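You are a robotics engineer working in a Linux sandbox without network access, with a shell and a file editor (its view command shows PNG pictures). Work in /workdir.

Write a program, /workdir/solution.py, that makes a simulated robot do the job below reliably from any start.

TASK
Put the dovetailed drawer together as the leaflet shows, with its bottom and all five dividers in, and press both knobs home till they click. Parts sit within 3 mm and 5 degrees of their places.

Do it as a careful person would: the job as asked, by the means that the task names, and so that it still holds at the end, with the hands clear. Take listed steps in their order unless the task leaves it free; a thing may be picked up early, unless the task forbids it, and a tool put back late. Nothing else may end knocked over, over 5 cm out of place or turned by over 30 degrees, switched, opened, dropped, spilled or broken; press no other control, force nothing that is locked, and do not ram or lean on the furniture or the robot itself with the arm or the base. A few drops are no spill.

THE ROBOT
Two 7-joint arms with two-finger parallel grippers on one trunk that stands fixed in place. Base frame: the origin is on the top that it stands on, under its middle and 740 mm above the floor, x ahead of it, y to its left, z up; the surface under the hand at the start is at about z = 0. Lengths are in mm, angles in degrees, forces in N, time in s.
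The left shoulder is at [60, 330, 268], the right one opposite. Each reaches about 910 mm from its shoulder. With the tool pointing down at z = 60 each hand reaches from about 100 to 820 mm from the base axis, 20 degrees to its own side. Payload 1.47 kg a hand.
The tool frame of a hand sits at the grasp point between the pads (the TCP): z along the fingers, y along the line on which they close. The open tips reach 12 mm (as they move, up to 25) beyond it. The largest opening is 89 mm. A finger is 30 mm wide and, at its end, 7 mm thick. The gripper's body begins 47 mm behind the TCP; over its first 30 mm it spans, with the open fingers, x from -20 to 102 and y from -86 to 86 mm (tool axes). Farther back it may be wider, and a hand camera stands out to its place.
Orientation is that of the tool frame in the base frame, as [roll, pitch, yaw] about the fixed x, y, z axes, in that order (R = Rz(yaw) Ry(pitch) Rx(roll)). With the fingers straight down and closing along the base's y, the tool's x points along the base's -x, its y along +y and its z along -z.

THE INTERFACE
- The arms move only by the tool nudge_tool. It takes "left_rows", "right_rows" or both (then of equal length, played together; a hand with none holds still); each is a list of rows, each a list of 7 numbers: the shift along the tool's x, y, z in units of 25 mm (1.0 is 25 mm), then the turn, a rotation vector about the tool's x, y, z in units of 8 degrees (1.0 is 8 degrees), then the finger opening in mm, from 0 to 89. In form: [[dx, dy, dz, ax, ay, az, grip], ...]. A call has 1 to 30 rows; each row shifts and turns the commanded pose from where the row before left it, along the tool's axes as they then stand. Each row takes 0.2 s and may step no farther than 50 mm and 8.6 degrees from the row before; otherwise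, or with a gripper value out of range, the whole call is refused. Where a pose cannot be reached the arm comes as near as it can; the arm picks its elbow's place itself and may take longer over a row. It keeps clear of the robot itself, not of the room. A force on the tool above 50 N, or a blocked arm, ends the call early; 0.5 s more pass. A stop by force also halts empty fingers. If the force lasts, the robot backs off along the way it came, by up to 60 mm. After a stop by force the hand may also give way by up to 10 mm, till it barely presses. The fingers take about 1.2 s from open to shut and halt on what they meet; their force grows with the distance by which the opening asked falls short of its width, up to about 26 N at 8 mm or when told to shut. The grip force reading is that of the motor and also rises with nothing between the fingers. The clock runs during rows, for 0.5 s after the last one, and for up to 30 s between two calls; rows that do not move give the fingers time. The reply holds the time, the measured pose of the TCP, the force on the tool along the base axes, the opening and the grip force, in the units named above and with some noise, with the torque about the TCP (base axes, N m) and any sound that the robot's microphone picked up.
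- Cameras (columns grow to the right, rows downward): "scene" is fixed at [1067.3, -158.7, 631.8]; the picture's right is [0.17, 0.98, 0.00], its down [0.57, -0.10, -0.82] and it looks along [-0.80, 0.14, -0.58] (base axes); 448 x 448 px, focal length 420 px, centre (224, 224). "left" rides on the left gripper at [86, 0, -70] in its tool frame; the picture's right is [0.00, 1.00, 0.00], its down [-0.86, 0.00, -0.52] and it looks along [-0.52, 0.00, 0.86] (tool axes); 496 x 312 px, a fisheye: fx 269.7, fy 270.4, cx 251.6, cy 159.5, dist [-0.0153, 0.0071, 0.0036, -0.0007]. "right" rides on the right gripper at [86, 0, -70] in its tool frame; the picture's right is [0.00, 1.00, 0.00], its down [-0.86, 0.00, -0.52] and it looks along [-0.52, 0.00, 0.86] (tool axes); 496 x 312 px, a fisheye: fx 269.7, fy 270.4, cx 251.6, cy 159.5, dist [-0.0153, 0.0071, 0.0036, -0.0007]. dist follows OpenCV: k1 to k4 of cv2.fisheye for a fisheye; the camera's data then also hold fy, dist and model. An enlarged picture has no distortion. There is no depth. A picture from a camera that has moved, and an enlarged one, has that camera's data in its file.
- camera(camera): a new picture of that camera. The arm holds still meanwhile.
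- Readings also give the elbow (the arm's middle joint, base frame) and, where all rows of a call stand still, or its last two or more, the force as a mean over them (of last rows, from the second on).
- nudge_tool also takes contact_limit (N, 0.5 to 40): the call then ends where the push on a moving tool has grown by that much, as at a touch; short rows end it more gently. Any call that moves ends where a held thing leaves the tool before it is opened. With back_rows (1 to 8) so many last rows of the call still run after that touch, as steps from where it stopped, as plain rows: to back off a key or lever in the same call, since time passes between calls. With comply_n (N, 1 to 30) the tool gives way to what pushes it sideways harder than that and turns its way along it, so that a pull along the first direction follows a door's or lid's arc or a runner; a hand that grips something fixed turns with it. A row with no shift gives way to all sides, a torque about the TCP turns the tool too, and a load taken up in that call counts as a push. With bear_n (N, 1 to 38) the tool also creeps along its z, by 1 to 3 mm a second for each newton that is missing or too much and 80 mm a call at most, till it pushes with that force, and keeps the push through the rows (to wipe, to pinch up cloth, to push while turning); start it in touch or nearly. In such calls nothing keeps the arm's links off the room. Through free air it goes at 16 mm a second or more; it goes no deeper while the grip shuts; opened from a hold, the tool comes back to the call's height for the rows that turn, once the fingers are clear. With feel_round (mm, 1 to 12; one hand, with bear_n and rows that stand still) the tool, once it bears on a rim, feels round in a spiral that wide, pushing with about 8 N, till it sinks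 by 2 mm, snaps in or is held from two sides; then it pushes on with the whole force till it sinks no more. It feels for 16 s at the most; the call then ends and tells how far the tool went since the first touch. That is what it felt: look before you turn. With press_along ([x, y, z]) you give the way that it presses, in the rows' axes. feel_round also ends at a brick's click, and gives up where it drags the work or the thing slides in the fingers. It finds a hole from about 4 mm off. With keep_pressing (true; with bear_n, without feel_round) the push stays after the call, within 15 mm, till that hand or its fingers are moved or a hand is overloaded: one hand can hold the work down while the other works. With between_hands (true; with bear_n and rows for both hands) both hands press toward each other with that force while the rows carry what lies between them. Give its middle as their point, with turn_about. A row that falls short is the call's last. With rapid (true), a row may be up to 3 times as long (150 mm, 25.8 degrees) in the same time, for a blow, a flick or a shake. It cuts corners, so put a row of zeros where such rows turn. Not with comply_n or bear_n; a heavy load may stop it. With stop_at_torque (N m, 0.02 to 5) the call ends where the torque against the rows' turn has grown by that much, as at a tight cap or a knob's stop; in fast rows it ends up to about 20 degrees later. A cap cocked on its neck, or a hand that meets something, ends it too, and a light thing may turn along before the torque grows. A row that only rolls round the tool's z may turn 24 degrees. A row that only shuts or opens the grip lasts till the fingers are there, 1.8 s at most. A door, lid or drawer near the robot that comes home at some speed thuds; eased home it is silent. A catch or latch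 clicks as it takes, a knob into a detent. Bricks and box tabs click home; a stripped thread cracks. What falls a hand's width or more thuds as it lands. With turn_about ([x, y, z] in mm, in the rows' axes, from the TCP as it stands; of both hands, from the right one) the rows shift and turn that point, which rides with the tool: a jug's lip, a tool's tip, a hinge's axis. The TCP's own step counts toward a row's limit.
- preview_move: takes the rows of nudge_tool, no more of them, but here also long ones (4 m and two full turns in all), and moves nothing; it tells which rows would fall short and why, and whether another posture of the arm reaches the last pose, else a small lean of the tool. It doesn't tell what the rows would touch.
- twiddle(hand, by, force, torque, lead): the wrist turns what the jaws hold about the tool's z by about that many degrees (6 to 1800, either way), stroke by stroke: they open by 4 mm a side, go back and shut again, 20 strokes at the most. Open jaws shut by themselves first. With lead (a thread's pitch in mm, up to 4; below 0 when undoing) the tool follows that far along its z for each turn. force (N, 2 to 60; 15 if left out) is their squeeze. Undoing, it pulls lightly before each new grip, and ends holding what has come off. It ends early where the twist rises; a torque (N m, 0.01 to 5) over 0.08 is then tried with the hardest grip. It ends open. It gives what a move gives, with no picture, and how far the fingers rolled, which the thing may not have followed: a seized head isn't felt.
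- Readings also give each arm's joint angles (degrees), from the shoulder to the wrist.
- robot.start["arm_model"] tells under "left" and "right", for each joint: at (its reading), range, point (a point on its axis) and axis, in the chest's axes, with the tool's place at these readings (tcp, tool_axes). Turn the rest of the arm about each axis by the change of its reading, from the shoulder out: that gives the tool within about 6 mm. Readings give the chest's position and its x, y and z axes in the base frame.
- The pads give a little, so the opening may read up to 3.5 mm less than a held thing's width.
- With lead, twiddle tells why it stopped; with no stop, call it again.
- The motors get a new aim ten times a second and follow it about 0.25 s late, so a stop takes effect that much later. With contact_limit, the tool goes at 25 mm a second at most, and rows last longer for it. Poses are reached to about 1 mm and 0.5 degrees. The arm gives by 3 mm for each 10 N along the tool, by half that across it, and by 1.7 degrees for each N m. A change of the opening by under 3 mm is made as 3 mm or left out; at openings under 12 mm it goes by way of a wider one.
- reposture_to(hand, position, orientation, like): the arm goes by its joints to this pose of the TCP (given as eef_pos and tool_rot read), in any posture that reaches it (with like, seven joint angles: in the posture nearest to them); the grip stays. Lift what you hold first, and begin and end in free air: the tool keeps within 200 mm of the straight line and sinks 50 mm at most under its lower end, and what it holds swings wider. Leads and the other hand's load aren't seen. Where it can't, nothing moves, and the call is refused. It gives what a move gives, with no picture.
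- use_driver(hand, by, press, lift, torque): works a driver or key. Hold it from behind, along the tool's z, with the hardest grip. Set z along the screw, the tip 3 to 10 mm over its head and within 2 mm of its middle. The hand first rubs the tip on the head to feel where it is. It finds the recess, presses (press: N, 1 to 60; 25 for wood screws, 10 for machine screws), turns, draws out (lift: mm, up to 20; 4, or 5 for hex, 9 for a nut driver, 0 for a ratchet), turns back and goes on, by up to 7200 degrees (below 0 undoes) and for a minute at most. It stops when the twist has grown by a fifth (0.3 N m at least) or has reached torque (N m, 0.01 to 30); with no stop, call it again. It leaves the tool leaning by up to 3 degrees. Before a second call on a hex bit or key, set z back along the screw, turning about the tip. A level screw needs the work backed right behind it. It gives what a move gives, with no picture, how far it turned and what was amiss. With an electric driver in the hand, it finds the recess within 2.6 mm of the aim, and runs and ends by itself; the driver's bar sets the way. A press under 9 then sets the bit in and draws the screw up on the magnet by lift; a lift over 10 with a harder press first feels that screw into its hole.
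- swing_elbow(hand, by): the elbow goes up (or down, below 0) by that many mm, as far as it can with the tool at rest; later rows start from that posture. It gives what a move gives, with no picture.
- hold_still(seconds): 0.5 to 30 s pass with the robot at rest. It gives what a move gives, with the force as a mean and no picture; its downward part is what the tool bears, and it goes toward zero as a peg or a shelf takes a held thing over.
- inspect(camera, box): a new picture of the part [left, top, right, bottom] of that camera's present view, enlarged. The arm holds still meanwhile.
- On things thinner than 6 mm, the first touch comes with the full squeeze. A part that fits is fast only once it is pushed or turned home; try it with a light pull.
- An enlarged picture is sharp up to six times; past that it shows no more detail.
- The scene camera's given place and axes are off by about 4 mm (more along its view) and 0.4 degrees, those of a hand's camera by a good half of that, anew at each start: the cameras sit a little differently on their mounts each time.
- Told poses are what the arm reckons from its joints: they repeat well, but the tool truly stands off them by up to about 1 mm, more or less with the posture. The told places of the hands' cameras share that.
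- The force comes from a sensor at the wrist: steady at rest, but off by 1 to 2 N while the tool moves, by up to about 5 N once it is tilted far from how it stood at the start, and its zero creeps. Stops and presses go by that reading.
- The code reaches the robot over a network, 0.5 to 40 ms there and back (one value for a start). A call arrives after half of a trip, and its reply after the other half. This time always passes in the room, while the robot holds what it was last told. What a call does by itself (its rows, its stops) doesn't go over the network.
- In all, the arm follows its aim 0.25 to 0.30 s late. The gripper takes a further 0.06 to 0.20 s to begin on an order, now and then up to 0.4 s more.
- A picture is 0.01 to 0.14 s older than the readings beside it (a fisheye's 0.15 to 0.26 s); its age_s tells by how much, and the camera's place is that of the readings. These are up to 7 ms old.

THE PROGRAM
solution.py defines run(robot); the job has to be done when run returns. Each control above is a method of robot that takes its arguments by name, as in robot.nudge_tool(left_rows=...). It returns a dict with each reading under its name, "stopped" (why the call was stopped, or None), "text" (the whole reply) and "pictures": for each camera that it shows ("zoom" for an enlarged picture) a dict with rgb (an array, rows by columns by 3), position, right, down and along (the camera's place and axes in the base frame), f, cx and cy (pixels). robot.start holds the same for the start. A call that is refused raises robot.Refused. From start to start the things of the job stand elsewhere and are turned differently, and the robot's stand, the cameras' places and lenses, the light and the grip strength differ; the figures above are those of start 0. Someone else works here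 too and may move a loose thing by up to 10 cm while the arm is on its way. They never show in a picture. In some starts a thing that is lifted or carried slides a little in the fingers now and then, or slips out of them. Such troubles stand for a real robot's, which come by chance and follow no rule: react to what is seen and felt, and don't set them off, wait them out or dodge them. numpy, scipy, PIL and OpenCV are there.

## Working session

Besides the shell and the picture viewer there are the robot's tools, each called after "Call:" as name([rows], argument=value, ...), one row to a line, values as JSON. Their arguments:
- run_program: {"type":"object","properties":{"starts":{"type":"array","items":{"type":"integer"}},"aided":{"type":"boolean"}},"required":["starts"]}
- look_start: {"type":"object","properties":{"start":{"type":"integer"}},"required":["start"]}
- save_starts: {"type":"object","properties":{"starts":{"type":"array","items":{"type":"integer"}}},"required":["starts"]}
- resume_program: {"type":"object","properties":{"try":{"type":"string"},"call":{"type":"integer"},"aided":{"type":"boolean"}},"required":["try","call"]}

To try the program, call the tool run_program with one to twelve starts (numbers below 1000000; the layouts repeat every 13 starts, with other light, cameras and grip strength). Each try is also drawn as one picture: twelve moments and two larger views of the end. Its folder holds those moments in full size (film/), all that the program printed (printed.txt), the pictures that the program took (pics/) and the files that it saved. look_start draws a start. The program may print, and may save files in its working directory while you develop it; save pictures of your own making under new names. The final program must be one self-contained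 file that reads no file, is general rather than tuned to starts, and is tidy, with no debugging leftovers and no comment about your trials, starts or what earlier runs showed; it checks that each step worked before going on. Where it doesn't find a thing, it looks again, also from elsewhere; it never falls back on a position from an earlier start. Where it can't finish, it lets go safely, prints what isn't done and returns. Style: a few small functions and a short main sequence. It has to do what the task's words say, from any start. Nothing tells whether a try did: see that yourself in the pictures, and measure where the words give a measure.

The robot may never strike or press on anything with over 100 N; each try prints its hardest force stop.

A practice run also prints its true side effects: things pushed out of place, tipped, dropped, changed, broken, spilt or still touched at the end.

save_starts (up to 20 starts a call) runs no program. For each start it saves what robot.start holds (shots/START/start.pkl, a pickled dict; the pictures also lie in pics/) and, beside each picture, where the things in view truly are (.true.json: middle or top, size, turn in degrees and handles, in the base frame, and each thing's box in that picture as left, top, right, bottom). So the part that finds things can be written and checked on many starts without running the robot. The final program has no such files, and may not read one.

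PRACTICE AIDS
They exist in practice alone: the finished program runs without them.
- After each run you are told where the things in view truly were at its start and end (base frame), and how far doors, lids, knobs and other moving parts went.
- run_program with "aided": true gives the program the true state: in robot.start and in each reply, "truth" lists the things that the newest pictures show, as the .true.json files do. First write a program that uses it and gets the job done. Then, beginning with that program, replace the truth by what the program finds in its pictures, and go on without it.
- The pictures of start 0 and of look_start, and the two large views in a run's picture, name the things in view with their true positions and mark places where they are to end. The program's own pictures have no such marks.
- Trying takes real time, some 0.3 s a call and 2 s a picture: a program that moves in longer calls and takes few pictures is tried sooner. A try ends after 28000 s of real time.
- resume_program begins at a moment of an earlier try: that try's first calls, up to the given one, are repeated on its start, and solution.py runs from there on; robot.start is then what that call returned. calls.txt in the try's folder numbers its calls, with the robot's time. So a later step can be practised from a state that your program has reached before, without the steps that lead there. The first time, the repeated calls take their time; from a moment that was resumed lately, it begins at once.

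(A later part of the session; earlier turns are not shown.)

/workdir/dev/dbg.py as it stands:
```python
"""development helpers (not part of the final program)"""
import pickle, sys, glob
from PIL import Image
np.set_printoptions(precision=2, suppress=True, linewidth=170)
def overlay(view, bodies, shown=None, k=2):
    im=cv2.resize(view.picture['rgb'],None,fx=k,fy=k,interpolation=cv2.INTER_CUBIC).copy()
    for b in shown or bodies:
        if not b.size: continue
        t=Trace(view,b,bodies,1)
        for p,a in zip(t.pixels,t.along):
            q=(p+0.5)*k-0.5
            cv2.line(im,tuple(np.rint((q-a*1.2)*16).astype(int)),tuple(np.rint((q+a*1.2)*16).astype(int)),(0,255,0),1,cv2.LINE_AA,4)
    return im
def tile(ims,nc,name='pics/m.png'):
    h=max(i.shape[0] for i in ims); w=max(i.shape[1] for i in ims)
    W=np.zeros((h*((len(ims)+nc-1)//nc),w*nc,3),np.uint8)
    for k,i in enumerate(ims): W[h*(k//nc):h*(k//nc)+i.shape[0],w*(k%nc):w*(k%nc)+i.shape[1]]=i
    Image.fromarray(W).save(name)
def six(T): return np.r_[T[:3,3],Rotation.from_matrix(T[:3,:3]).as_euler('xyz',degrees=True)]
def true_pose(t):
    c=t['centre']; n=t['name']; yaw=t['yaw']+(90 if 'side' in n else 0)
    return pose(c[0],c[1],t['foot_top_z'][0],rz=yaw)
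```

```bash
cd /workdir && cat src/h_find.py src/i_job.py
```

```text
# ---------------------------------------------------------------- finding the parts

PITCH = 3
SPOTS = np.stack(np.meshgrid(np.arange(-150, 800, PITCH), np.arange(-650, 750, PITCH), 0, indexing="ij"), -1)[:, :, 0]


def wood_at(views, z, known):
    """A map of where wood is at the height z: there it shows in nearly all the views."""
    total, count = np.zeros((2, *SPOTS.shape[:2]), np.float32)
    for view in views:
        wood = np.maximum(np.clip((view.warmth() - 0.12) / 0.3, 0, 1), view.picture["rgb"][..., 0] > 250)
        pixels = view.project((SPOTS + (0, 0, z)).reshape(-1, 3)).reshape(*total.shape, 2)
        value = sample(wood.astype(np.float32), pixels)
        steep = norm(SPOTS - view.picture["position"], axis=2) < 1.6 * view.picture["position"][2]
        seen = view.inside(pixels) & steep & ~np.isnan(value)
        total[seen] += (1 - value[seen]) ** 2
        count += seen
    wood = np.clip(1 - total / np.sqrt(count + 1) * 2, 0, 1) * np.minimum(count / 2, 1)
    for part in known:
        wood[(abs(apply(inv(part.world()), SPOTS)[..., :2]) < np.array(part.size[:2]) / 2 + 8).all(-1)] = 0
    return wood


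def bars(wood, length, count):
    """Poses of the strips in the map that are most like a lone bar of this length."""
    reach = int(length / 2 / PITCH) + 10
    cells = np.moveaxis(np.indices((2 * reach + 1, 2 * reach + 1, 1))[..., 0] - reach, 0, -1) * PITCH
    scores = []
    for yaw in range(0, 180, 3):
        x, y = abs(apply(pose(rz=-yaw), cells)[..., :2]).transpose(2, 0, 1) - np.array([length / 2, 0])[:, None, None]
        zones = ((x < -4) & (y < 4), 1), ((x < 0) & (abs(y - 17) < 3), -0.7), ((abs(x - 14) < 9) & (y < 4), -0.4)
        scores.append(cv2.filter2D(wood, -1, sum(zone * weight / zone.sum() for zone, weight in zones)))
    best, yaws, found = np.max(scores, 0), np.argmax(scores, 0) * 3, []
    while len(found) < count and best.max() > 0.3:
        peak = np.unravel_index(np.argmax(best), best.shape)
        found.append(pose(*SPOTS[peak], rz=yaws[peak]))
        best[(abs(apply(inv(found[-1]), SPOTS)[..., :2]) < (length / 2, 14)).all(-1)] = 0
    return found


def blobs(wood, count):
    """Poses of the patches in the map that are most like a lone thing of a knob's size."""
    score = ndimage.gaussian_filter(wood, 6 / PITCH) - 1.5 * ndimage.gaussian_filter(wood, 20 / PITCH)
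    peaks = (score == ndimage.maximum_filter(score, 9)) & (score > 0.08)
    return [pose(*spot) for spot in SPOTS[peaks][np.argsort(-score[peaks])[:count]]]


def nearest(views, body, count=8):
    return sorted(views, key=lambda view: norm(view.picture["position"] - body.world()[:3, 3]))[:count]


def best_fit(views, bodies, guesses, unsure, search):
    """Try (part, pose) guesses; returns the best as (score, part), with that part left at its fitted pose."""
    tried, results = {part: part.local for part, _ in guesses}, []
    others = [b for b in bodies if not any(b.rides(part) for part in tried)]
    for part, T in guesses:
        part.local = T
        found = fit(nearest(views, part), others + [b for b in bodies if b.rides(part)], {part: unsure}, search)
        results.append((np.mean(list(found.values())), part, part.local))
        part.local = tried[part]
    score, part, local = max(results, key=lambda result: result[0], default=(0, None, None))
    if score > SURE:
        part.local = local
    return score, part


def search_for(cell, views, parts):
    """Find one of these like parts anywhere in the views. Returns it, or None."""
    part, known = parts[0], [p for p in cell.parts if not any(p.rides(q) for q in parts)]
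    if part.name == "knob":
        places = [T @ pose(rz=yaw) @ Knob.LYING for T in blobs(wood_at(views, 12, known), 5) for yaw in range(0, 360, 45)]
        unsure = 4, 4, 0, 0, 0, 15
    else:
        lead = max((p for p in cell.parts if p.rides(part)), key=lambda p: p.size[2])
        middle = inv(part.world()) @ lead.world()
        wood = wood_at(views, middle[2, 3] + lead.size[2] - 12, known)
        places = [T @ pose(rz=flip) @ pose(*-middle[:2, 3]) for T in bars(wood, lead.size[0], 4) for flip in (0, 180)]
        unsure = 6, 4, 0, 0, 0, 2
    score, part = best_fit(views, cell.bodies, [(p, T) for p in parts for T in places], unsure, 10)
    return part if score > SURE else None


def calibrate(cell, views, boards):
    """Find how the cameras truly sit on the hands, from the same boards seen from many places."""
    free = {board: (2, 2, 0, 0, 0, 1) for board in boards}
    free.update({arm.camera: (2, 2, 2, 0.3, 0.3, 0.3) for arm in cell.arms})
    fit(views, cell.bodies, free, 4)


SURE = 0.35


# ---------------------------------------------------------------- the drawer and where to build it

TILT = 40


class Kit:
    """The parts of the drawer, each with its seat in the drawer."""

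    def __init__(self):
        self.drawer = Body("drawer")
        self.front, self.back = make_front(), make_back()
        self.sides = [make_side("left side", -1), make_side("right side", 1)]
        self.rack, (self.bottom, *self.dividers) = make_rack()
        self.knobs = [Knob(), Knob()]
        self.boards = [self.front, *self.sides, self.back]
        self.parts = self.boards + [self.rack, self.bottom] + self.dividers + self.knobs
        seats = [pose(y=-9)] + [pose(x, SIDE_Y, rz=90) for x in (-SIDE_X, SIDE_X)] + [pose(0, BACK_Y, 12), None]
        seats += [pose(0, 0, 10, rx=-90)] + [pose(0, y, 12) for y in LONG_Y]
        seats += [pose(SHORT_X[k], np.mean(LONG_Y), 12, rz=90) for k in (1, 0, 2)]
        seats += [pose(x, -35.5, HOLE_Z, rz=90) for x in (-HOLE_X, HOLE_X)]
        for part, seat in zip(self.parts, seats):
            part.seat = seat
            part.local = pose(x=-3000) if part.parent is None else part.local


def raised(T, height):
    return pose(z=height) @ T


def grasps(part):
    """Tool poses on the part; the end of a board that lies under the camera stays in its view."""
    if part.name == "knob":
        return [inv(Knob.LYING) @ pose(z=12.9, ry=lean, rz=flip) @ pose(shift, 0, height) @ DOWN for flip in (0, 180)
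                for lean, shift, height in ((0, -3, 14.6), (25, -8, 16), (-25, 8, 16), (45, -8, 16), (-45, 8, 16))]
    length, _, height = part.size
    shift = 0 if part.name == "front" else max(0, length / 2 - 76)
    depth = {"front": 31, "long divider": 18, "short divider": 18}.get(part.name, 22)
    flips = (0,) if "side" in part.name else (0, 180)
    return [pose(rz=flip) @ pose(-shift, 0, height + 25 - depth) @ DOWN for flip in flips]


def seats(part):
    """The poses in the drawer that are equally right for the part."""
    alike = part.name not in ("front", "left side", "right side", "knob")
    return [part.seat, part.seat @ pose(rz=180)] if alike else [part.seat]


def clearance(part):
    """The opening with which to come over a part, and how far above it to come first."""
    return part.size[1] + (12 if part.name == "knob" else 18), 40 if part.name == "bottom" else 130


def tilted(site, angle):
    """The drawer's pose when it is tipped over the outer lower edge of its front."""
    return site @ pose(y=-18) @ pose(rx=angle) @ pose(y=18)


def backing(x):
    """The pose of the shut fingers that stand behind the back."""
    return pose(x, BACK_Y + 22, 43, rz=-90) @ DOWN


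def way_in(site, part, seat, grasp):
    """The tool's poses from the part's seat outward."""
    if part.name == "bottom":
        return [tilted(site, TILT) @ pose(y=y) @ seat @ grasp for y in (0, 160)] + [
            tilted(site, TILT) @ pose(0, 175, 50) @ seat @ grasp]
    T = site @ seat @ grasp
    if part.name == "knob":
        out = site @ pose(y=-25) @ seat @ grasp
        return [T, out, raised(out, 110)]
    return [T, raised(T, 130)]


def way_up(part, grasp):
    T = part.world() @ grasp
    return [T, raised(T, clearance(part)[1])]


def helping(site, part, kit):
    """The ways in which the other hand can hold the drawer meanwhile, each as (poses, opening)."""
    if part.name == "bottom":
        holds = [kit.front.seat @ grasp for grasp in grasps(kit.front)]
        return [([tilted(site, TILT) @ T, site @ T, raised(site @ T, 130)], 36) for T in holds]
    if part.name == "knob":
        T = site @ backing(part.seat[0, 3])
        return [([T, raised(T, 130)], 0)]
    return []


def options(cell, kit, site, part, bodies, picks):
    """All ways to bring the part to its seat, as (cost, arm, grasp, seat, the other hand's poses)."""
    found = []
    for (arm, grasp, pick_cost) in picks:
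        aids = [(*arm.other.plan(poses, opening, bodies=bodies, other_q=arm.home), poses)
                for poses, opening in helping(site, part, kit)] or [(0, [arm.other.home], None)]
        aid_cost, aid_path, aid = min(aids, key=lambda a: a[0])
        for seat in seats(part) if aid_cost < HOPELESS else ():
            cost, _ = arm.plan(way_in(site, part, seat, grasp), part.size[1] + 6, bodies=bodies, other_q=aid_path[0])
            found.append((pick_cost + aid_cost + cost, arm, grasp, seat, aid))
    return sorted(found, key=lambda option: option[0]) or [(1e4, None, None, None, None)]


def ways_to_pick(cell, part, bodies, holds):
    """The usable grasps of the part where it stands, as (arm, grasp, cost)."""
    others = [b for b in bodies if b is not part]
    picks = [(arm, grasp, arm.plan(way_up(part, grasp), clearance(part)[0], bodies=others, other_q=arm.other.home)[0])
             for arm in cell.arms for grasp in holds]
    least = min(cost for _, _, cost in picks)
    return [pick for pick in picks if pick[2] < min(least + 40, HOPELESS)]


def free_room(cell, bodies):
    """A map of the distance to the table's edge, or to the nearest thing on it."""
    ground = cell.ground
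    free = ground.table & (ground.height < 20) & ~ground.under(bodies, 5)
    return ground.CELL * (ndimage.distance_transform_edt(free) - ndimage.distance_transform_edt(~free))


def choose_site(cell, kit):
    """A free place for the drawer at which the arms can do every step."""
    fixed = [cell.stand, cell.top, kit.rack]
    standing = [p for p in kit.parts if p is not kit.front and p not in kit.knobs]
    patch = lambda xs, ys: np.array([(x, y, 0) for x in xs for y in ys], float)
    foot, ahead = patch(np.linspace(-112, 112, 9), np.linspace(-18, 146, 7)), patch((-70, -35, 0, 35, 70), (-70, -45, 165))
    now, later = free_room(cell, standing), free_room(cell, [kit.rack])
    middles, ranked = patch(range(100, 600, 20), range(-400, 420, 20)), []
    for yaw in range(0, 360, 15):
        turn = pose(rz=yaw) @ pose(y=-64)
        room = cell.ground.at(now, middles[:, None] + apply(turn, foot)).min(1)
        spare = cell.ground.at(later, middles[:, None] + apply(turn, ahead)).min(1)
        knobs = sum((abs(apply(inv(turn), k.world()[:3, 3] - middles)[:, :2] - (0, 45)) < (145, 135)).all(1) for k in kit.knobs)
        wrists = [middles[:, None] + apply(turn, [(0, -s * 250 + 100, 0)]) for s in (1, -1)]
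        reach = [[abs(norm(w[:, 0, :2] - arm.chain.point[0, :2], axis=1) - 330) for arm in cell.arms] for w in wrists]
        strain = np.minimum(reach[0][0] + reach[1][1], reach[0][1] + reach[1][0])
        cost = np.maximum(35 - room, 0) / 4 + np.maximum(15 - spare, 0) / 5 + 2 * knobs + strain / 80
        ranked += [(c, pose(*m) @ turn) for c, m in zip(cost[room > 10], middles[room > 10])]
    checks = [kit.bottom, kit.knobs[0], kit.knobs[1], *kit.sides, kit.back, kit.dividers[0], kit.dividers[-1], kit.front]
    scene = {p: fixed + (standing if p in kit.boards[:3] else kit.dividers if p is kit.bottom else []) for p in checks}
    picks = {p: ways_to_pick(cell, p, fixed, grasps(p)) for p in checks if p not in kit.knobs}
    picks.update({k: [(arm, grasps(k)[0], 0) for arm in cell.arms] for k in kit.knobs})
    best, tried = (np.inf, None), []
    for cost, site in sorted(ranked, key=lambda entry: entry[0]):
        if len(tried) == 14 or cost + 8 > best[0]:
            break
        if all(gap(site, T)[0] > 50 or gap(site, T)[1] > 25 for T in tried):
            tried.append(site)
            for part in checks:
                if cost < best[0]:
                    others = [b for b in scene[part] if b is not part]
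                    cost += options(cell, kit, site, part, others, picks[part])[0][0] - min(p[2] for p in picks[part])
            best = min(best, (cost, site), key=lambda entry: entry[0])
    if best[1] is None:
        raise Trouble("there is no room to build the drawer")
    return best[1]


def take_stock(cell, kit):
    """Survey the table and find every part."""
    cell.survey()
    cell.parts = kit.parts
    for part in (kit.rack, kit.front, kit.back):
        search_for(cell, cell.views, [part])
    first = search_for(cell, cell.views, kit.sides)
    search_for(cell, cell.views, [side for side in kit.sides if side is not first])
    calibrate(cell, cell.views, kit.boards + [kit.rack])
    for knob in kit.knobs:
        search_for(cell, cell.views, [knob])
    cell.ground = Ground(cell.room, cell.views, kit.parts)
```

```bash
cd /workdir && cat src/j_skills.py dev/trace.py dev/lg.sh dev/rf.py dev/smoke.py build.py
```

```text
# ---------------------------------------------------------------- handling

def ends(part, height=1):
    """Spots for enlarged pictures of the part's ends, at this share of its height."""
    if part.name == "knob":
        return [(apply(part.world(), (11, 0, 0)), 60)]
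    length, _, top = part.size
    return [(point, 60) for point in apply(part.world(), [(x, 0, top * height) for x in (15 - length / 2, length / 2 - 15)])]


def spot(arm, part, search):
    """Measure where a loose part stands. Returns whether it is there."""
    unsure = {"knob": (3, 3, 0.7, 0, 0, 10), "bottom": (3, 1.5, 0.7, 3, 0, 1)}.get(part.name, (3, 3, 0.7, 0.3, 0, 1.5))
    before = part.local
    if fit(arm.look(*ends(part)), arm.cell.bodies, {part: unsure}, search)[part] < SURE:
        part.local = before
        return False
    return True


def pick(arm, part, grasp):
    """Take the part and lift it. Returns whether that worked."""
    opening, height = clearance(part)
    arm.move(grip=opening, wait=1)
    arm.cell.go(arm, way_up(part, grasp), opening)
    for above, search in ((height, 8), (36, 4)):
        arm.move(raised(part.world() @ grasp, above))
        if not spot(arm, part, search):
            arm.move(way_up(part, grasp)[1])
            return False
    T = part.world() @ grasp
    arm.move(raised(T, 30))
    if arm.move(T, step=4, contact_limit=5):
        arm.steer(T)
        arm.move(grip=0, wait=1)
        if abs(arm.opening - part.size[1]) < 3.5:
            hold(arm, part)
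            arm.move(raised(T, 25), step=8)
            return arm.move(raised(T, height))
        arm.move(grip=opening, wait=1)
    arm.move(raised(T, height))
    return False


def hold(arm, part):
    """Note that the part is now between the fingers, which have centred it."""
    part.attach(arm.hand)
    x, _, z = part.local[:3, 3]
    across = part.local[:3, 1] if part.name != "knob" else np.cross(part.local[:3, 2] * (1, 0, 1), part.local[:3, 0] * (1, 0, 1))
    along = part.local[:3, 0] * (1, 0, 1) / norm(part.local[::2, 0])
    across = np.array([0, np.sign(across[1]), 0])
    part.local = pose(x, 0, z)
    part.local[:3, :3] = np.transpose([along, across, np.cross(along, across)])
    part.pivot, arm.held = pose(z=-14) @ part.local, part


def let_go(arm, parent=None):
    part, arm.held = arm.held, None
    part.attach(parent)
    part.pivot = Knob.LYING if part.name == "knob" else pose(72, 0, -10) if "side" in part.name and parent else np.eye(4)
    arm.move(grip=part.size[1] + 12, wait=1)


IN_HAND = 2, 0.5, 2, 0.3, 1, 0.3


def put_down(arm, goal):
    """Stand the held part on the table."""
    part = arm.held
    grasp = inv(part.local)
    arm.cell.go(arm, [goal @ grasp, raised(goal @ grasp, 130)], part.size[1] + 12)
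    fit(arm.look(*ends(part)), arm.cell.bodies, {part: IN_HAND}, 6)
    T = goal @ inv(part.local)
    arm.move(raised(T, 130), raised(T, 12))
    if arm.move(raised(T, -10), step=1.2, contact_limit=3):
        raise Trouble(f"the {part.name} did not meet the table")
    let_go(arm)
    part.local = goal @ pose(*(inv(goal) @ part.local)[:2, 3])
    arm.move(raised(arm.aim, 130))
    spot(arm, part, 6)


# ---------------------------------------------------------------- fitting a part into the drawer

def entry(part):
    """The shift from its seat at which the part is just clear of the drawer."""
    return np.array({"bottom": (0, 147, 0), "knob": (0, -15, 0)}.get(part.name, (0, 0, 66 - part.seat[2, 3])))


def guide(kit, part, y):
    """The drawer's pose as it counts for the part at this distance from the front: the sides may splay or sag."""
    if part in kit.sides + kit.knobs:
        return kit.drawer.world()
    frames, y = [side.world() @ inv(side.seat) for side in kit.sides], np.clip(y, 0, 144)
    a, b = (apply(T, (x, y, 10)) for T, x in zip(frames, (-SIDE_X, SIDE_X)))
    T = pose(*(a + b) / 2)
    T[:3, :3] = Rotation.align_vectors([b - a, frames[0][:3, 1] + frames[1][:3, 1]], np.eye(3)[:2], (np.inf, 1))[0].as_matrix()
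    return T @ pose(0, -y, -10)


def sight(arm, kit, search, spots=(), loose=()):
    """Measure the held part and the drawer in the same pictures."""
    tipped = kit.drawer.parent is not None
    free = {kit.drawer: (1.5, 1.5, 1.5, 0.7, 0.4, 0.5) if tipped else (1.5, 1.5, 0.7, 0, 0, 0.5)}
    for side in kit.sides:
        if side.parent is kit.drawer:
            free[side] = (0, 0, 0.7, 0.3, 1, 0.7) if tipped else (0, 0, 0, 0, 0, 0.2 if kit.back.parent is kit.drawer else 0.7)
    free.update({part: (0.5, 0.5, 2, 0, 1, 0.3) for part in loose})
    if arm.held:
        free[arm.held] = IN_HAND
    return fit(arm.look(*spots), arm.cell.bodies, free, search)


class Insertion:
    """The line along which the held part goes into its seat; places on it count in mm before the seat."""

    def __init__(self, arm, kit, seat):
        self.arm, self.kit, self.seat, self.part = arm, kit, seat, arm.held
        self.start = norm(entry(self.part))
        self.out, self.offset = entry(self.part) / self.start, np.eye(4)

    def tool(self, before):
        T = pose(*self.out * before) @ self.seat
        return guide(self.kit, self.part, T[1, 3]) @ T @ inv(self.part.local)

    def left(self):
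        return (inv(guide(self.kit, self.part, self.seat[1, 3])) @ self.part.world() - self.seat)[:3, 3] @ self.out

    def line_up(self):
        """Stand the part just before the entry, by what the hand's camera sees of both."""
        lead = apply(self.part.local, (29, 0, 0) if self.part.name == "knob" else (0, 0, 0))
        for search in (4, 0, 0):
            sight(self.arm, self.kit, search, ends(self.part, 0))
            T = self.tool(self.start)
            change = norm(apply(T, lead) - apply(self.arm.hand.local, lead))
            self.offset = self.arm.steer(T, lead, self.kit.drawer.world()[:3, :3] @ self.out)
            if change < 1.5 and not search:
                break

    def go(self, before, step, limit=None):
        options = {"contact_limit": limit} if limit else {}
        return self.arm.move(self.offset @ self.tool(before), step=step, **options)


def insert(arm, kit, seat):
    """Slide the held part into its seat."""
    way = Insertion(arm, kit, seat)
    way.go(way.start + 12, 30)
    for attempt in range(5):
        way.line_up()
        if way.go(way.start - 12, 1, 4) and way.go(7, 3, 10):
            way.go(-10, 1, 8)
        print("LEFT", way.part.name, attempt, round(way.left(), 1), arm.force)
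        if way.left() < 2.5:
            return
        way.go(way.start, 4)
    raise Trouble(f"the {way.part.name} does not go in")


def release(arm, kit, seat):
    part = arm.held
    let_go(arm, kit.drawer)
    part.local = inv(kit.drawer.world()) @ guide(kit, part, seat[1, 3]) @ seat


def fetch(cell, kit, part, site):
    """Pick the part with an arm and a grasp that can bring it to its seat."""
    for _ in range(4):
        bodies = [b for b in cell.bodies if b is not part]
        picks = ways_to_pick(cell, part, bodies, grasps(part)[:1 if part.name == "knob" else 2])
        cost, arm, grasp, seat, aid = options(cell, kit, site, part, bodies, picks)[0]
        if cost > 30 and part.name == "knob":
            relay(cell, kit, part, site)
        elif cost > HOPELESS:
            raise Trouble(f"no arm can bring the {part.name} to its place")
        elif pick(arm, part, grasp):
            return arm, seat, aid
    raise Trouble(f"the {part.name} could not be picked up")


def relay(cell, kit, knob, site):
    """Lay a knob at a free spot from which it can be taken to its hole."""
    ghost = Body("site", boxes=[((-116, -75, 0), (116, 150, 62))], local=site)
    bodies, upright = [b for b in cell.bodies if b is not knob], grasps(knob)[0]
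    user = options(cell, kit, site, knob, [cell.stand, cell.top], [(arm, upright, 0) for arm in cell.arms])[0][1]
    spots = cell.ground.SPOTS[::4, ::4].reshape(-1, 3)
    room = cell.ground.at(free_room(cell, [p for p in cell.parts if p is not knob] + [ghost]), spots)
    order = np.argsort(np.maximum(60 - room, 0) * 10 + norm(spots - (380, 0.4 * user.chain.point[0, 1], 0), axis=1))
    picks = sorted(ways_to_pick(cell, knob, bodies, grasps(knob)), key=lambda p: p[2])[:3]
    best = HOPELESS, None, None, None
    for goal in (pose(*s, rz=yaw_of(site) + 90 + yaw) @ Knob.LYING for s in spots[order[:8]] for yaw in (0, 60, -60)):
        cost = lambda arm, grasp: arm.plan([goal @ grasp, raised(goal @ grasp, 130)], 37, bodies=bodies + [ghost], other_q=arm.other.home)[0]
        if best[0] > 5 + min((p[2] for p in picks), default=HOPELESS) and (later := cost(user, upright)) < 10:
            best = min([best] + [(later + now + cost(arm, grasp), arm, grasp, goal) for arm, grasp, now in picks], key=lambda b: b[0])
    _, arm, grasp, goal = best
    if arm is None:
        raise Trouble("a knob lies where no arm can take it")
    if pick(arm, knob, grasp):
        put_down(arm, goal)


def stand_front(cell, kit, site):
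    for knob in kit.knobs:
        if (abs(apply(inv(site), knob.world()[:3, 3])[:2] - (0, 45)) < (145, 135)).all():
            relay(cell, kit, knob, site)
    arm, seat, _ = fetch(cell, kit, kit.front, site)
    put_down(arm, site @ seat)
    kit.drawer.local = kit.front.world() @ inv(seat)
    kit.front.attach(kit.drawer)


def drop_in(cell, kit, part):
    site = kit.drawer.world()
    arm, seat, _ = fetch(cell, kit, part, site)
    cell.go(arm, way_in(site, part, seat, inv(part.local)), part.size[1] + 6)
    sight(arm, kit, 6)
    insert(arm, kit, seat)
    release(arm, kit, seat)
    arm.move(raised(arm.aim, 130))
    sight(arm, kit, 4, ends(part), [part])


def slide_in_bottom(cell, kit):
    site, part = kit.drawer.world(), kit.bottom
    arm, seat, aid = fetch(cell, kit, part, site)
    holder, grasp = arm.other, inv(site) @ aid[1]
    way = way_in(site, part, seat, inv(part.local))
    cell.go(arm, way, 12)
    arm.busy = holder.busy = True
    holder.move(grip=36, wait=1)
    cell.go(holder, aid, 36)
    sight(holder, kit, 5)
    site = kit.drawer.world()
    holder.move(raised(site @ grasp, 40))
    holder.move(site @ grasp, step=4, contact_limit=5)
    offset = holder.steer(site @ grasp)
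    holder.move(grip=0, wait=1)
    kit.drawer.attach(holder.hand)
    arc = [offset @ tilted(site, angle) @ grasp for angle in range(0, TILT + 1, 2)]
    holder.move(*arc)
    level = [side.local for side in kit.sides]
    for side in kit.sides:
        side.local = side.local @ inv(side.pivot) @ pose(ry=2) @ side.pivot
    for search in (6, 3):
        sight(arm, kit, search, [(apply(side.world(), (76, 0, 25)), 80) for side in kit.sides])
    arm.move(way[1])
    insert(arm, kit, seat)
    release(arm, kit, seat)
    arm.move(*way[1:])
    holder.move(*arc[::-1])
    kit.drawer.attach(None)
    kit.drawer.local, part.local = pose(*kit.drawer.local[:2, 3], rz=yaw_of(kit.drawer.local)), seat
    for side in kit.sides:
        side.local = side.seat
    holder.move(grip=36, wait=1)
    holder.move(raised(holder.aim, 130))
    arm.busy = holder.busy = False
    sight(holder, kit, 5)


def press_knob(cell, kit, knob):
    site = kit.drawer.world()
    arm, seat, aid = fetch(cell, kit, knob, site)
    way, backer = way_in(site, knob, seat, inv(knob.local)), arm.other
    cell.go(arm, way, 25)
    arm.busy = backer.busy = True
    backer.move(grip=0, wait=1)
    cell.go(backer, aid, 0)
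    sight(backer, kit, 5)
    T = kit.drawer.world() @ backing(seat[0, 3])
    backer.move(raised(T, 60) @ pose(x=4))
    backer.move(T @ pose(x=4), step=4, contact_limit=5)
    backer.steer(T)
    sight(arm, kit, 5, ends(knob))
    line = Insertion(arm, kit, seat)
    line.go(25, 20)
    line.line_up()
    for before in np.arange(14, -14, -1.0):
        line.go(before, 1)
        print("KNOB", before, round(line.left(), 1), site[:3, :3].T @ arm.force, site[:3, :3].T @ backer.force)
        if norm(arm.force) > 36:
            break
    line.go(0, 3)
    sight(arm, kit, 4, ends(knob))
    release(arm, kit, seat)
    arm.move(*way[1:])
    backer.move(T @ pose(x=4), raised(T, 130))
    arm.busy = backer.busy = False
    sight(arm, kit, 4, ends(knob))


def run(robot):
    cell, kit = Cell(robot), Kit()
    take_stock(cell, kit)
    stand_front(cell, kit, choose_site(cell, kit))
    for side in kit.sides:
        drop_in(cell, kit, side)
    slide_in_bottom(cell, kit)
    for part in [kit.back] + kit.dividers:
        drop_in(cell, kit, part)
    for knob in kit.knobs:
        press_knob(cell, kit, knob)
# ---- development tracing
import pickle, time, traceback, builtins
np.set_printoptions(precision=1, suppress=True, linewidth=200)
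def six(T): return np.r_[T[:3,3],Rotation.from_matrix(T[:3,:3]).as_euler('xyz',degrees=True)]
class Spy:
    def __init__(s,robot,n=0): s.r=robot; s.n=n; s.start=robot.start; s.Refused=robot.Refused; s.seen=[]; s.last=s.start; s.t=0
    def __getattr__(s,tool):
        def f(**a):
            s.n+=1
            try: r=getattr(s.r,tool)(**a)
            except s.Refused as e: s.n-=1; log('REFUSED',tool,e,np.array(a.get('like',0)),np.array(s.last[a.get('hand','left')+'_joint angles'])); raise
            s.t=r.get('time',s.t); s.last=r if 'time' in r else s.last
            for k,p in (r.get('pictures') or {}).items(): p['file']=f'{s.n:03d}_{k}'
            if r.get('truth') and tool=='camera': s.seen=r['truth']
            if tool in('nudge_tool','reposture_to'):
                h=a.get('hand') or ('left' if 'left_rows' in a else 'right')
                extra={k:v for k,v in r.items() if 'sound' in k or 'heard' in k}
                rows=a.get(h+'_rows',[])
                log(f"   {tool[:5]} {h[0]} n{len(rows)} lim{a.get('contact_limit')} pos {np.array(r[h+'_eef_pos'])} rot {np.array(r[h+'_tool_rot'])} F {np.array(r[h+'_ft_force'])} M {r[h+'_ft_torque']} o {r[h+'_opening']}",r['stopped'] or '',extra or '',[l for l in r['text'].split('\n') if not l.startswith(('time','left_','right_','chest','left joints','right joints'))] or '')
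            return r
        return f
LOG=open('log.txt','w'); FITS=[]; DEV={}
def log(*a): builtins.print(DEV['spy'].n,f"{DEV['spy'].t:.0f}s",*a,file=LOG,flush=True)
def say(*a): log(*a); builtins.print(*a)
print=log
def everything(): return DEV['kit'].parts+[DEV['kit'].drawer]+[x for a in DEV['cell'].arms for x in(a.hand,a.camera)]
def snapshot():
    B=everything(); return [(b.local,None if b.parent is None else B.index(b.parent),b.pivot,b.boxes) for b in B]
TRUE={'front':'oak drawer front','left side':'left drawer side','right side':'right drawer side','back':'drawer back','bottom':'plywood drawer bottom','knob':'walnut knob'}
def versus(b):
    ts=[t for t in getattr(DEV['spy'],'seen',[]) if t['name']==TRUE.get(b.name,b.name)]
    if not ts: return ''
    W=b.world(); c=apply(W,(11,0,0) if b.name=='knob' else (0,0,b.size[2]/2)); t=min(ts,key=lambda t:norm(c-t['centre']))
    return f"err {W[:3,:3].T@(c-t['centre'])} yaw {(yaw_of(W)-t['yaw']+45)%90-45:.1f} tilt {t['tilt']}"
_fit=fit
def fit(views,bodies,free,search=0,shown=None):
    if not DEV.get('on'): return _fit(views,bodies,free,search,shown)
    B=everything(); before=snapshot(); old={b:b.local for b in free}; r=_fit(views,bodies,free,search,shown)
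    FITS.append(dict(views=[({k:v for k,v in w.picture.items() if k!='rgb'},B.index(w.camera),{B.index(h):T for h,T in w.hands.items()}) for w in views],before=before,after=snapshot(),free={B.index(b):u for b,u in free.items()},search=search,n=DEV['spy'].n))
    log(f'FIT#{len(FITS)-1}',len(views),'views;',*[f'{b.name}: moved {six(b.pivot@inv(old[b])@b.local@inv(b.pivot))};' for b in free])
    for b,v in r.items(): log(f'       {b.name} {v:.2f}',versus(b))
    return r
def traced(name):
    f=globals()[name]
    def g(*a,**k):
        tag=[x.name for x in a if isinstance(x,(Body,Arm))]
        if name in STEPS:
            DEV['on']=True; c=DEV['cell']
            pickle.dump(dict(n=DEV['spy'].n,bodies=snapshot(),arms=[(x.aim,x.grip,x.mount,x.home,x.camera.table_tones) for x in c.arms],ground=None),open(f"state_{DEV['spy'].n}.pkl",'wb'))
            if not DEV.get('g'): DEV['g']=1; pickle.dump((c.ground.height,c.ground.table,c.ground.walls),open('ground.pkl','wb'))
        log('>>',name,*tag); r=f(*a,**k); log('<<',name,*tag,r if isinstance(r,(bool,np.bool_)) else ''); return r
    globals()[name]=g
STEPS=[n for n in('stand_front','drop_in','slide_in_bottom','press_knob') if n in globals()]
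for _n in STEPS+[n for n in('take_stock','choose_site','pick','put_down','insert','relay','find_again','square_up') if n in globals()]: traced(_n)
_Cell,_Kit,_run=Cell,Kit,run
def Cell(r): DEV['cell']=_Cell(r); return DEV['cell']
def Kit(): DEV['kit']=_Kit(); return DEV['kit']
def run(robot):
    DEV['spy']=Spy(robot); pickle.dump(robot.start,open('start.pkl','wb'))
    try: _run(DEV['spy'])
    except Exception as e: say('ENDED',DEV['spy'].n,repr(e)); log(traceback.format_exc())
    c=DEV['cell']; pickle.dump(FITS,open('fits.pkl','wb'))
    pickle.dump([({k:v for k,v in w.picture.items() if k!='rgb'},w.camera.parent.name,{b.name:T for b,T in w.hands.items()}) for w in c.views],open('views.pkl','wb'))
    builtins.print('calls',DEV['spy'].n,'t',DEV['spy'].t)
#!/bin/bash
# lg.sh run from to [pattern] : log lines between two call numbers, shortened
awk -v a=$2 -v b=$3 '$1+0>=a && $1+0<=b' /workdir/runs/$1/log.txt | grep -E "${4:-.}" | sed -E 's/the force on the tool changed by as much as was asked.*/TOUCH/; s/ limNone//; s/ +/ /g; s/\[ /[/g; s/ views;/v/; s/moved //g; s/stopped in row/@/' | cut -c1-${W:-210}
"""replay of logged fits: Replay(run).at(i) -> views,bodies,free,search"""
import os; os.environ['OPENBLAS_NUM_THREADS']='1'
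exec(open('/workdir/dev/load.py').read()); exec(open('/workdir/dev/fake.py').read())
class Replay:
    def __init__(s,d):
        s.d=glob.glob(f'/workdir/runs/{d}')[0]; s.cell=Cell(Fake(pickle.load(open(s.d+'/start.pkl','rb')))); s.kit=Kit(); s.cell.parts=s.kit.parts
        s.B=s.kit.parts+[s.kit.drawer]+[x for a in s.cell.arms for x in(a.hand,a.camera)]; s.F=pickle.load(open(s.d+'/fits.pkl','rb'))
        calls=[l.split() for l in open(s.d+'/calls.txt')]; shots=[int(c[0]) for c in calls if c[3] in('camera','inspect')]
        fs=sorted((f for f in glob.glob(s.d+'/pics/*.png') if '/000_' not in f),key=lambda f:int(os.path.basename(f).split('_')[0]))
        if 'runs/018' in s.d:
            ref=[int(l.split()[0]) for l in open(s.d+'/log.txt') if 'REFUSED' in l]
            for r in ref: shots=[n+(n>=r) for n in shots]
        shots=shots[-len(fs):]; s.files={f"{n:03d}_{os.path.basename(f)[:-4].split('_')[1]}":f for n,f in zip(shots,fs)}
    def set(s,snap):
        for b,(T,p,pv,bx) in zip(s.B,snap): b.local,b.parent,b.pivot,b.boxes=T,None if p is None else s.B[p],pv,bx
    def pic(s,p): return dict(p,rgb=np.array(Image.open(s.files[p['file']]).convert('RGB')))
    def at(s,i,when='after'):
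        f=s.F[i]; s.set(f[when])
        return [View(s.pic(p),s.B[c],{s.B[h]:T for h,T in H.items()}) for p,c,H in f['views']],s.cell.bodies,{s.B[k]:u for k,u in f['free'].items()},f['search']
if __name__=='__main__':
    os.path.exists('pics/m.png') and os.remove('pics/m.png')
    R=Replay(sys.argv[1]); ims=[]
    for i in map(int,sys.argv[2:]):
        V,B,free,_=R.at(i); sh=[b for b in B if len(b.points) and any(b.rides(f) for f in free)]
        ims+=[overlay(v,B,sh,1) for v in V]
    tile(ims,min(3,len(ims)))
"""smoke.py start: runs the built solution against a kinematic stand-in, with the stock taken from the cache"""
import os,sys; os.environ['OPENBLAS_NUM_THREADS']='1'
S=int(sys.argv[1]); os.makedirs('/tmp/smoke',exist_ok=True); os.chdir('/tmp/smoke')
import pickle
exec(compile(open('/workdir/solution.py').read(),'/workdir/solution.py','exec'))
exec(open('/workdir/dev/fake.py').read())
D=f'/workdir/runs/014_start{S}'; st=pickle.load(open(D+'/start.pkl','rb'))
class F(Fake):
    def nudge_tool(s,left_rows=None,right_rows=None,**k):
        c=DEV['cell']; s.r['stopped']=None; s.r['text']=''
        for arm,rows in zip(c.arms,(left_rows,right_rows)):
            if not rows: continue
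            if k.get('contact_limit') in (3,8) and len(rows)>10:
                rows=rows[:-9]; s.r['stopped']='touch'
            if k.get('contact_limit',0)>25: s.r['text']='click'
            Fake.nudge_tool(s,**{arm.name+'_rows':rows})
            T=pose(*s.r[arm.name+'_eef_pos'],*s.r[arm.name+'_tool_rot']); tip=apply(T,(0,0,15))
            for p in c.parts:
                if p.name!='rack' and any(((apply(inv(p.world()),tip)>lo-2)&(apply(inv(p.world()),tip)<hi+2)).all() for lo,hi in p.boxes): s.r[arm.name+'_opening']=max(rows[-1][6],p.size[1])
            if arm.held: s.r[arm.name+'_opening']=max(rows[-1][6],arm.held.size[1])
        return s.r
    def hold_still(s,seconds): s.r['stopped']=None; return s.r
    def reposture_to(s,**k): s.r['stopped']=None; return Fake.reposture_to(s,**k)
    def camera(s,camera):
        a=[a for a in DEV['cell'].arms if a.name==camera][0]; T=a.hand.local@a.mount
        p=dict(s.start['pictures'][camera],position=T[:3,3],right=T[:3,0],down=T[:3,1],along=T[:3,2]); return dict(pictures={camera:p,'zoom':p})
    def inspect(s,camera,box): return s.camera(camera)
def take_stock(c,kit):
    A={a.name:a for a in c.arms}; c.parts=kit.parts
    c.views=[View(p,A[h].camera,{A[n].hand:T for n,T in H.items()}) for p,h,H in pickle.load(open(D+'/views.pkl','rb'))]
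    for v in c.views: v.prepare([c.stand]+[a.hand for a in c.arms],[(p[:3],p[3]) for a in c.arms for p in a.tubes[:4]])
    for p,T in zip(kit.parts+[a.camera for a in c.arms],pickle.load(open(f'/tmp/stock_014_{S}.pkl','rb'))): p.local=T
    c.ground=Ground(c.room,c.views,kit.parts)
    for a in c.arms: c.robot.r.set(a.name,a.home); a.read(c.robot.r.r); a.aim=a.hand.local
import collections
def _fit(views,bodies,free,search=0,shown=None): return {b:1 for b in (shown or [b for b in bodies if any(b.rides(f) for f in free) and len(b.points)])}
run(F(st)); os.system('grep -A30 Traceback log.txt | tail -12')
"""build.py [harness]: concatenates src/*.py (and a dev harness) into solution.py"""
import glob,sys
s=''.join(open(f).read() for f in sorted(glob.glob('/workdir/src/[a-z]_*.py')))
for h in sys.argv[1:]: s+='\n'+open(f'/workdir/dev/{h}.py').read()
open('/workdir/solution.py','w').write(s.rstrip()+'\n')
```

```bash
cd /workdir && cat dev/x2.py dev/x1.py dev/fake.py dev/load.py; ls runs | tail -20; ls runs/020*/ runs/020*/pics | head -80; ls start0 start0/pics
```

```text
from PIL import Image
def run(robot):
    r=robot.nudge_tool(left_rows=[[0,0,-1,0,0,0,0],[0,0,0,0,0,0,0],[0,0,0,0,0,0,0]])
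    L=pose(*r['left_eef_pos'],*r['left_tool_rot'])
    W=np.zeros((1000,2000,3),np.uint8)
    for row,cam in enumerate(('right','scene')):
        p=robot.camera(camera=cam)['pictures'][cam]; v=View(p,Body('c',local=camera_pose(p)),{}); ims=[p['rgb']]
        for x in(70,-112,-20):
            u=np.clip(v.project([apply(L,(x,0,146))])[0],38,np.array(p['rgb'].shape[1::-1])-38)
            ims.append(robot.inspect(camera=cam,box=[*(u-37).tolist(),*(u+37).tolist()])['pictures']['zoom']['rgb'])
        for k,i in enumerate(ims): W[500*row:500*row+i.shape[0],500*k:500*k+i.shape[1]]=i
    Image.fromarray(W).save('mine.png')
np.set_printoptions(precision=2, suppress=True, linewidth=200)
def six(T): return np.r_[T[:3,3],Rotation.from_matrix(T[:3,:3]).as_euler('xyz',degrees=True)]
def run(robot):
    c=Cell(robot); a=c.arms[1]; f=open('log.txt','w'); rng=np.random.default_rng(0)
    T=pose(380,-120,330,rz=-75)@DOWN
    a.swing(a.plan([T],89)[1][0])
    def err(tag): print(tag,six(inv(a.aim)@a.hand.local),file=f)
    for run_up,step in((3,15),(8,15),(8,2),(16,4)):
        for k in range(5):
            S=pose(*rng.normal(size=2)*0.6)@T
            a.move(raised(S,run_up),S,step=step); err(f'run {run_up} {step}')
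        a.move(raised(S,-6),step=1,contact_limit=5); err('on')
        a.call=c.call('hold_still',seconds=2); err('wait')
    for k in range(6):
        a.move(pose(0.3*k)@T); err('creep')
    for k in range(4):
        S=pose(*rng.normal(size=2)*0.6)@T
        a.move(raised(S,8),S,step=4,wait=6); err('long wait')
"""kinematic stand-in for the robot, to test planning offline"""
class Fake:
    class Refused(Exception): pass
    def __init__(s,start):
        s.start=start; s.r=dict(start); s.r['stopped']=None; s.r['text']=''; s.n=0
        s.ch={h:Chain(start['arm_model'][h],np.array(start['chest position'])) for h in('left','right')}
    def set(s,h,q):
        T=s.ch[h].links(np.array([q]))[0,7]; s.r[h+'_joint angles']=q; s.r[h+'_eef_pos']=T[:3,3]; s.r[h+'_tool_rot']=six(T)[3:]
    def hold_still(s,seconds): return s.r
    def reposture_to(s,hand,position,orientation,like): s.set(hand,like); s.n+=1; return s.r
    def nudge_tool(s,left_rows=None,right_rows=None,**k):
        for h,rows in(('left',left_rows),('right',right_rows)):
            if not rows: continue
            q=np.array([s.r[h+'_joint angles']]); T=s.ch[h].links(q)[0,7]
            for r in rows:
                S=pose(*(np.array(r[:3])*25)); S[:3,:3]=Rotation.from_rotvec(np.array(r[3:6])*8,degrees=True).as_matrix(); T=T@S
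                q,ok=s.ch[h].solve(T,q,6)
            s.set(h,q[0]); s.r[h+'_opening']=rows[-1][6]
        return s.r
    def camera(s,camera): return s.start
import glob
for _f in sorted(glob.glob('/workdir/src/[a-z]_*.py'))+['/workdir/dev/dbg.py']:
    exec(compile(open(_f).read(),_f,'exec'))
014_start28
014_start29
014_start30
014_start31
014_start32
014_start33
014_start34
014_start35
014_start36
014_start38
015_start26
015_start9
016_start26
016_start9
017_start26
018_start26
018_start34
018_start9
019_start34
020_start34
runs/020_start34/:
calls.txt
film
film.png
mine.png
pics
printed.txt
solution.py

runs/020_start34/pics:
355_right.json
355_right.png
356_zoom.json
356_zoom.png
357_zoom.json
357_zoom.png
358_zoom.json
358_zoom.png
359_scene.json
359_scene.png
360_zoom.json
360_zoom.png
361_zoom.json
361_zoom.png
362_zoom.json
362_zoom.png
start0:
pics

start0/pics:
000_left.json
000_left.png
000_right.json
000_right.png
000_scene.json
000_scene.png
```

View /workdir/start0/pics/000_scene.png

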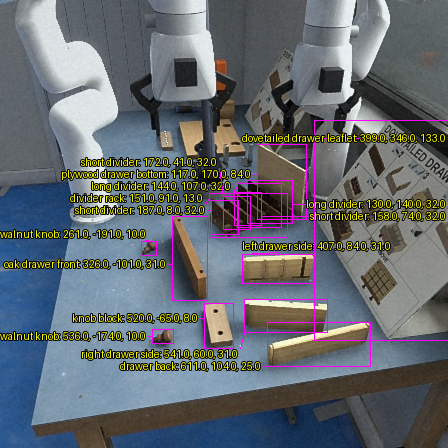

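View /workdir/runs/020_start34/mine.png

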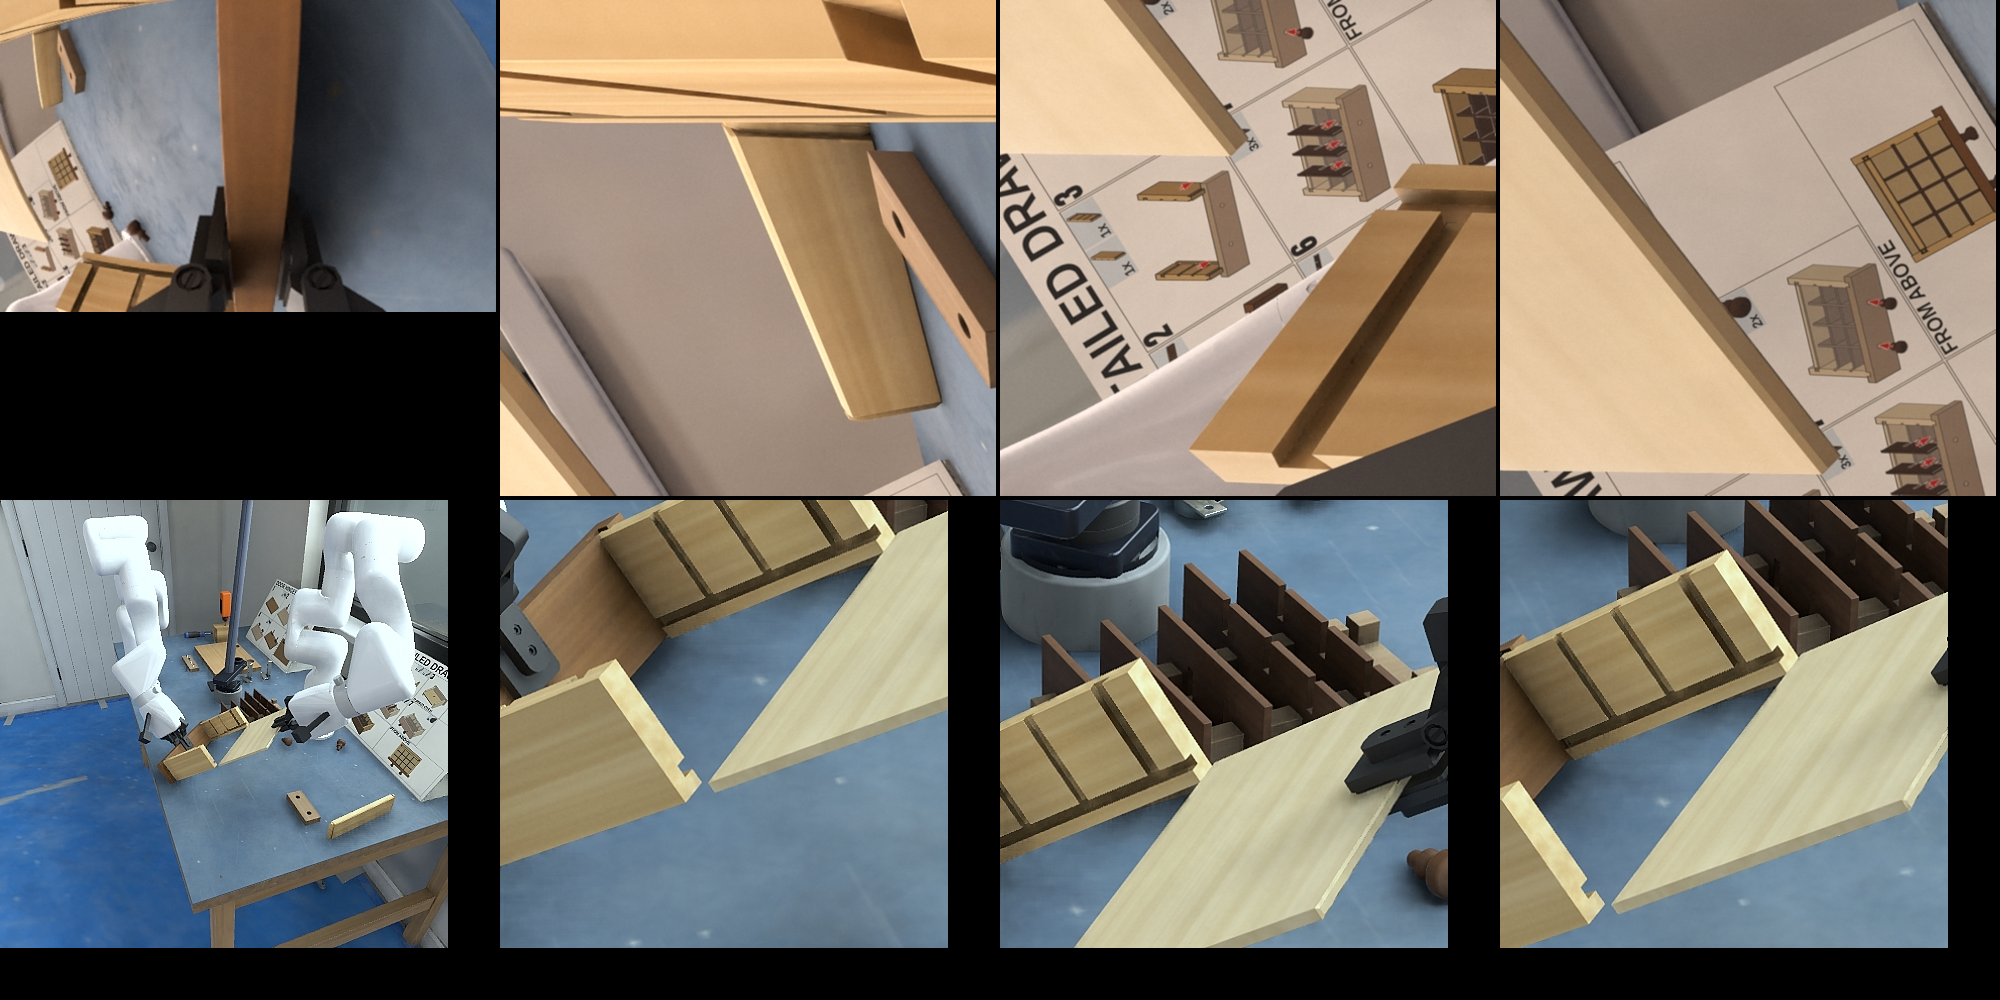

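```bash
cd /workdir && head -5 runs/020_start34/calls.txt; tail -15 runs/020_start34/calls.txt; ls pics | tail -40; ls shots | head -30
```

```text
1 1.7 s nudge_tool
2 2.7 s hold_still
3 2.7 s camera
4 4.1 s nudge_tool
5 5.1 s hold_still
311 341.3 s inspect
312 342.2 s nudge_tool
313 342.9 s nudge_tool
314 343.7 s nudge_tool
315 346.3 s nudge_tool
316 344.6 s nudge_tool
317 345.7 s nudge_tool
318 345.8 s camera
319 345.8 s inspect
320 345.8 s inspect
321 345.9 s inspect
322 345.9 s camera
323 345.9 s inspect
324 346.0 s inspect
325 346.0 s inspect
s15_left1.png
s15_right0.png
s15_right1.png
s16_left0.png
s16_left1.png
s16_right0.png
s16_right1.png
s17_left0.png
s17_left1.png
s17_right0.png
s17_right1.png
s18_left0.png
s18_left1.png
s18_right0.png
s18_right1.png
s19_left0.png
s19_left1.png
s19_right0.png
s19_right1.png
s20_left0.png
s20_left1.png
s20_right0.png
s20_right1.png
s21_left0.png
s21_left1.png
s21_left2.png
s21_right0.png
s21_right1.png
s23_left0.png
s23_left1.png
s23_right0.png
s23_right1.png
s24_left0.png
s24_left1.png
s24_right0.png
s24_right1.png
s25_left0.png
s25_left1.png
s25_right0.png
s25_right1.png
0
1
10
11
12
2
3
4
5
6
7
8
9
```

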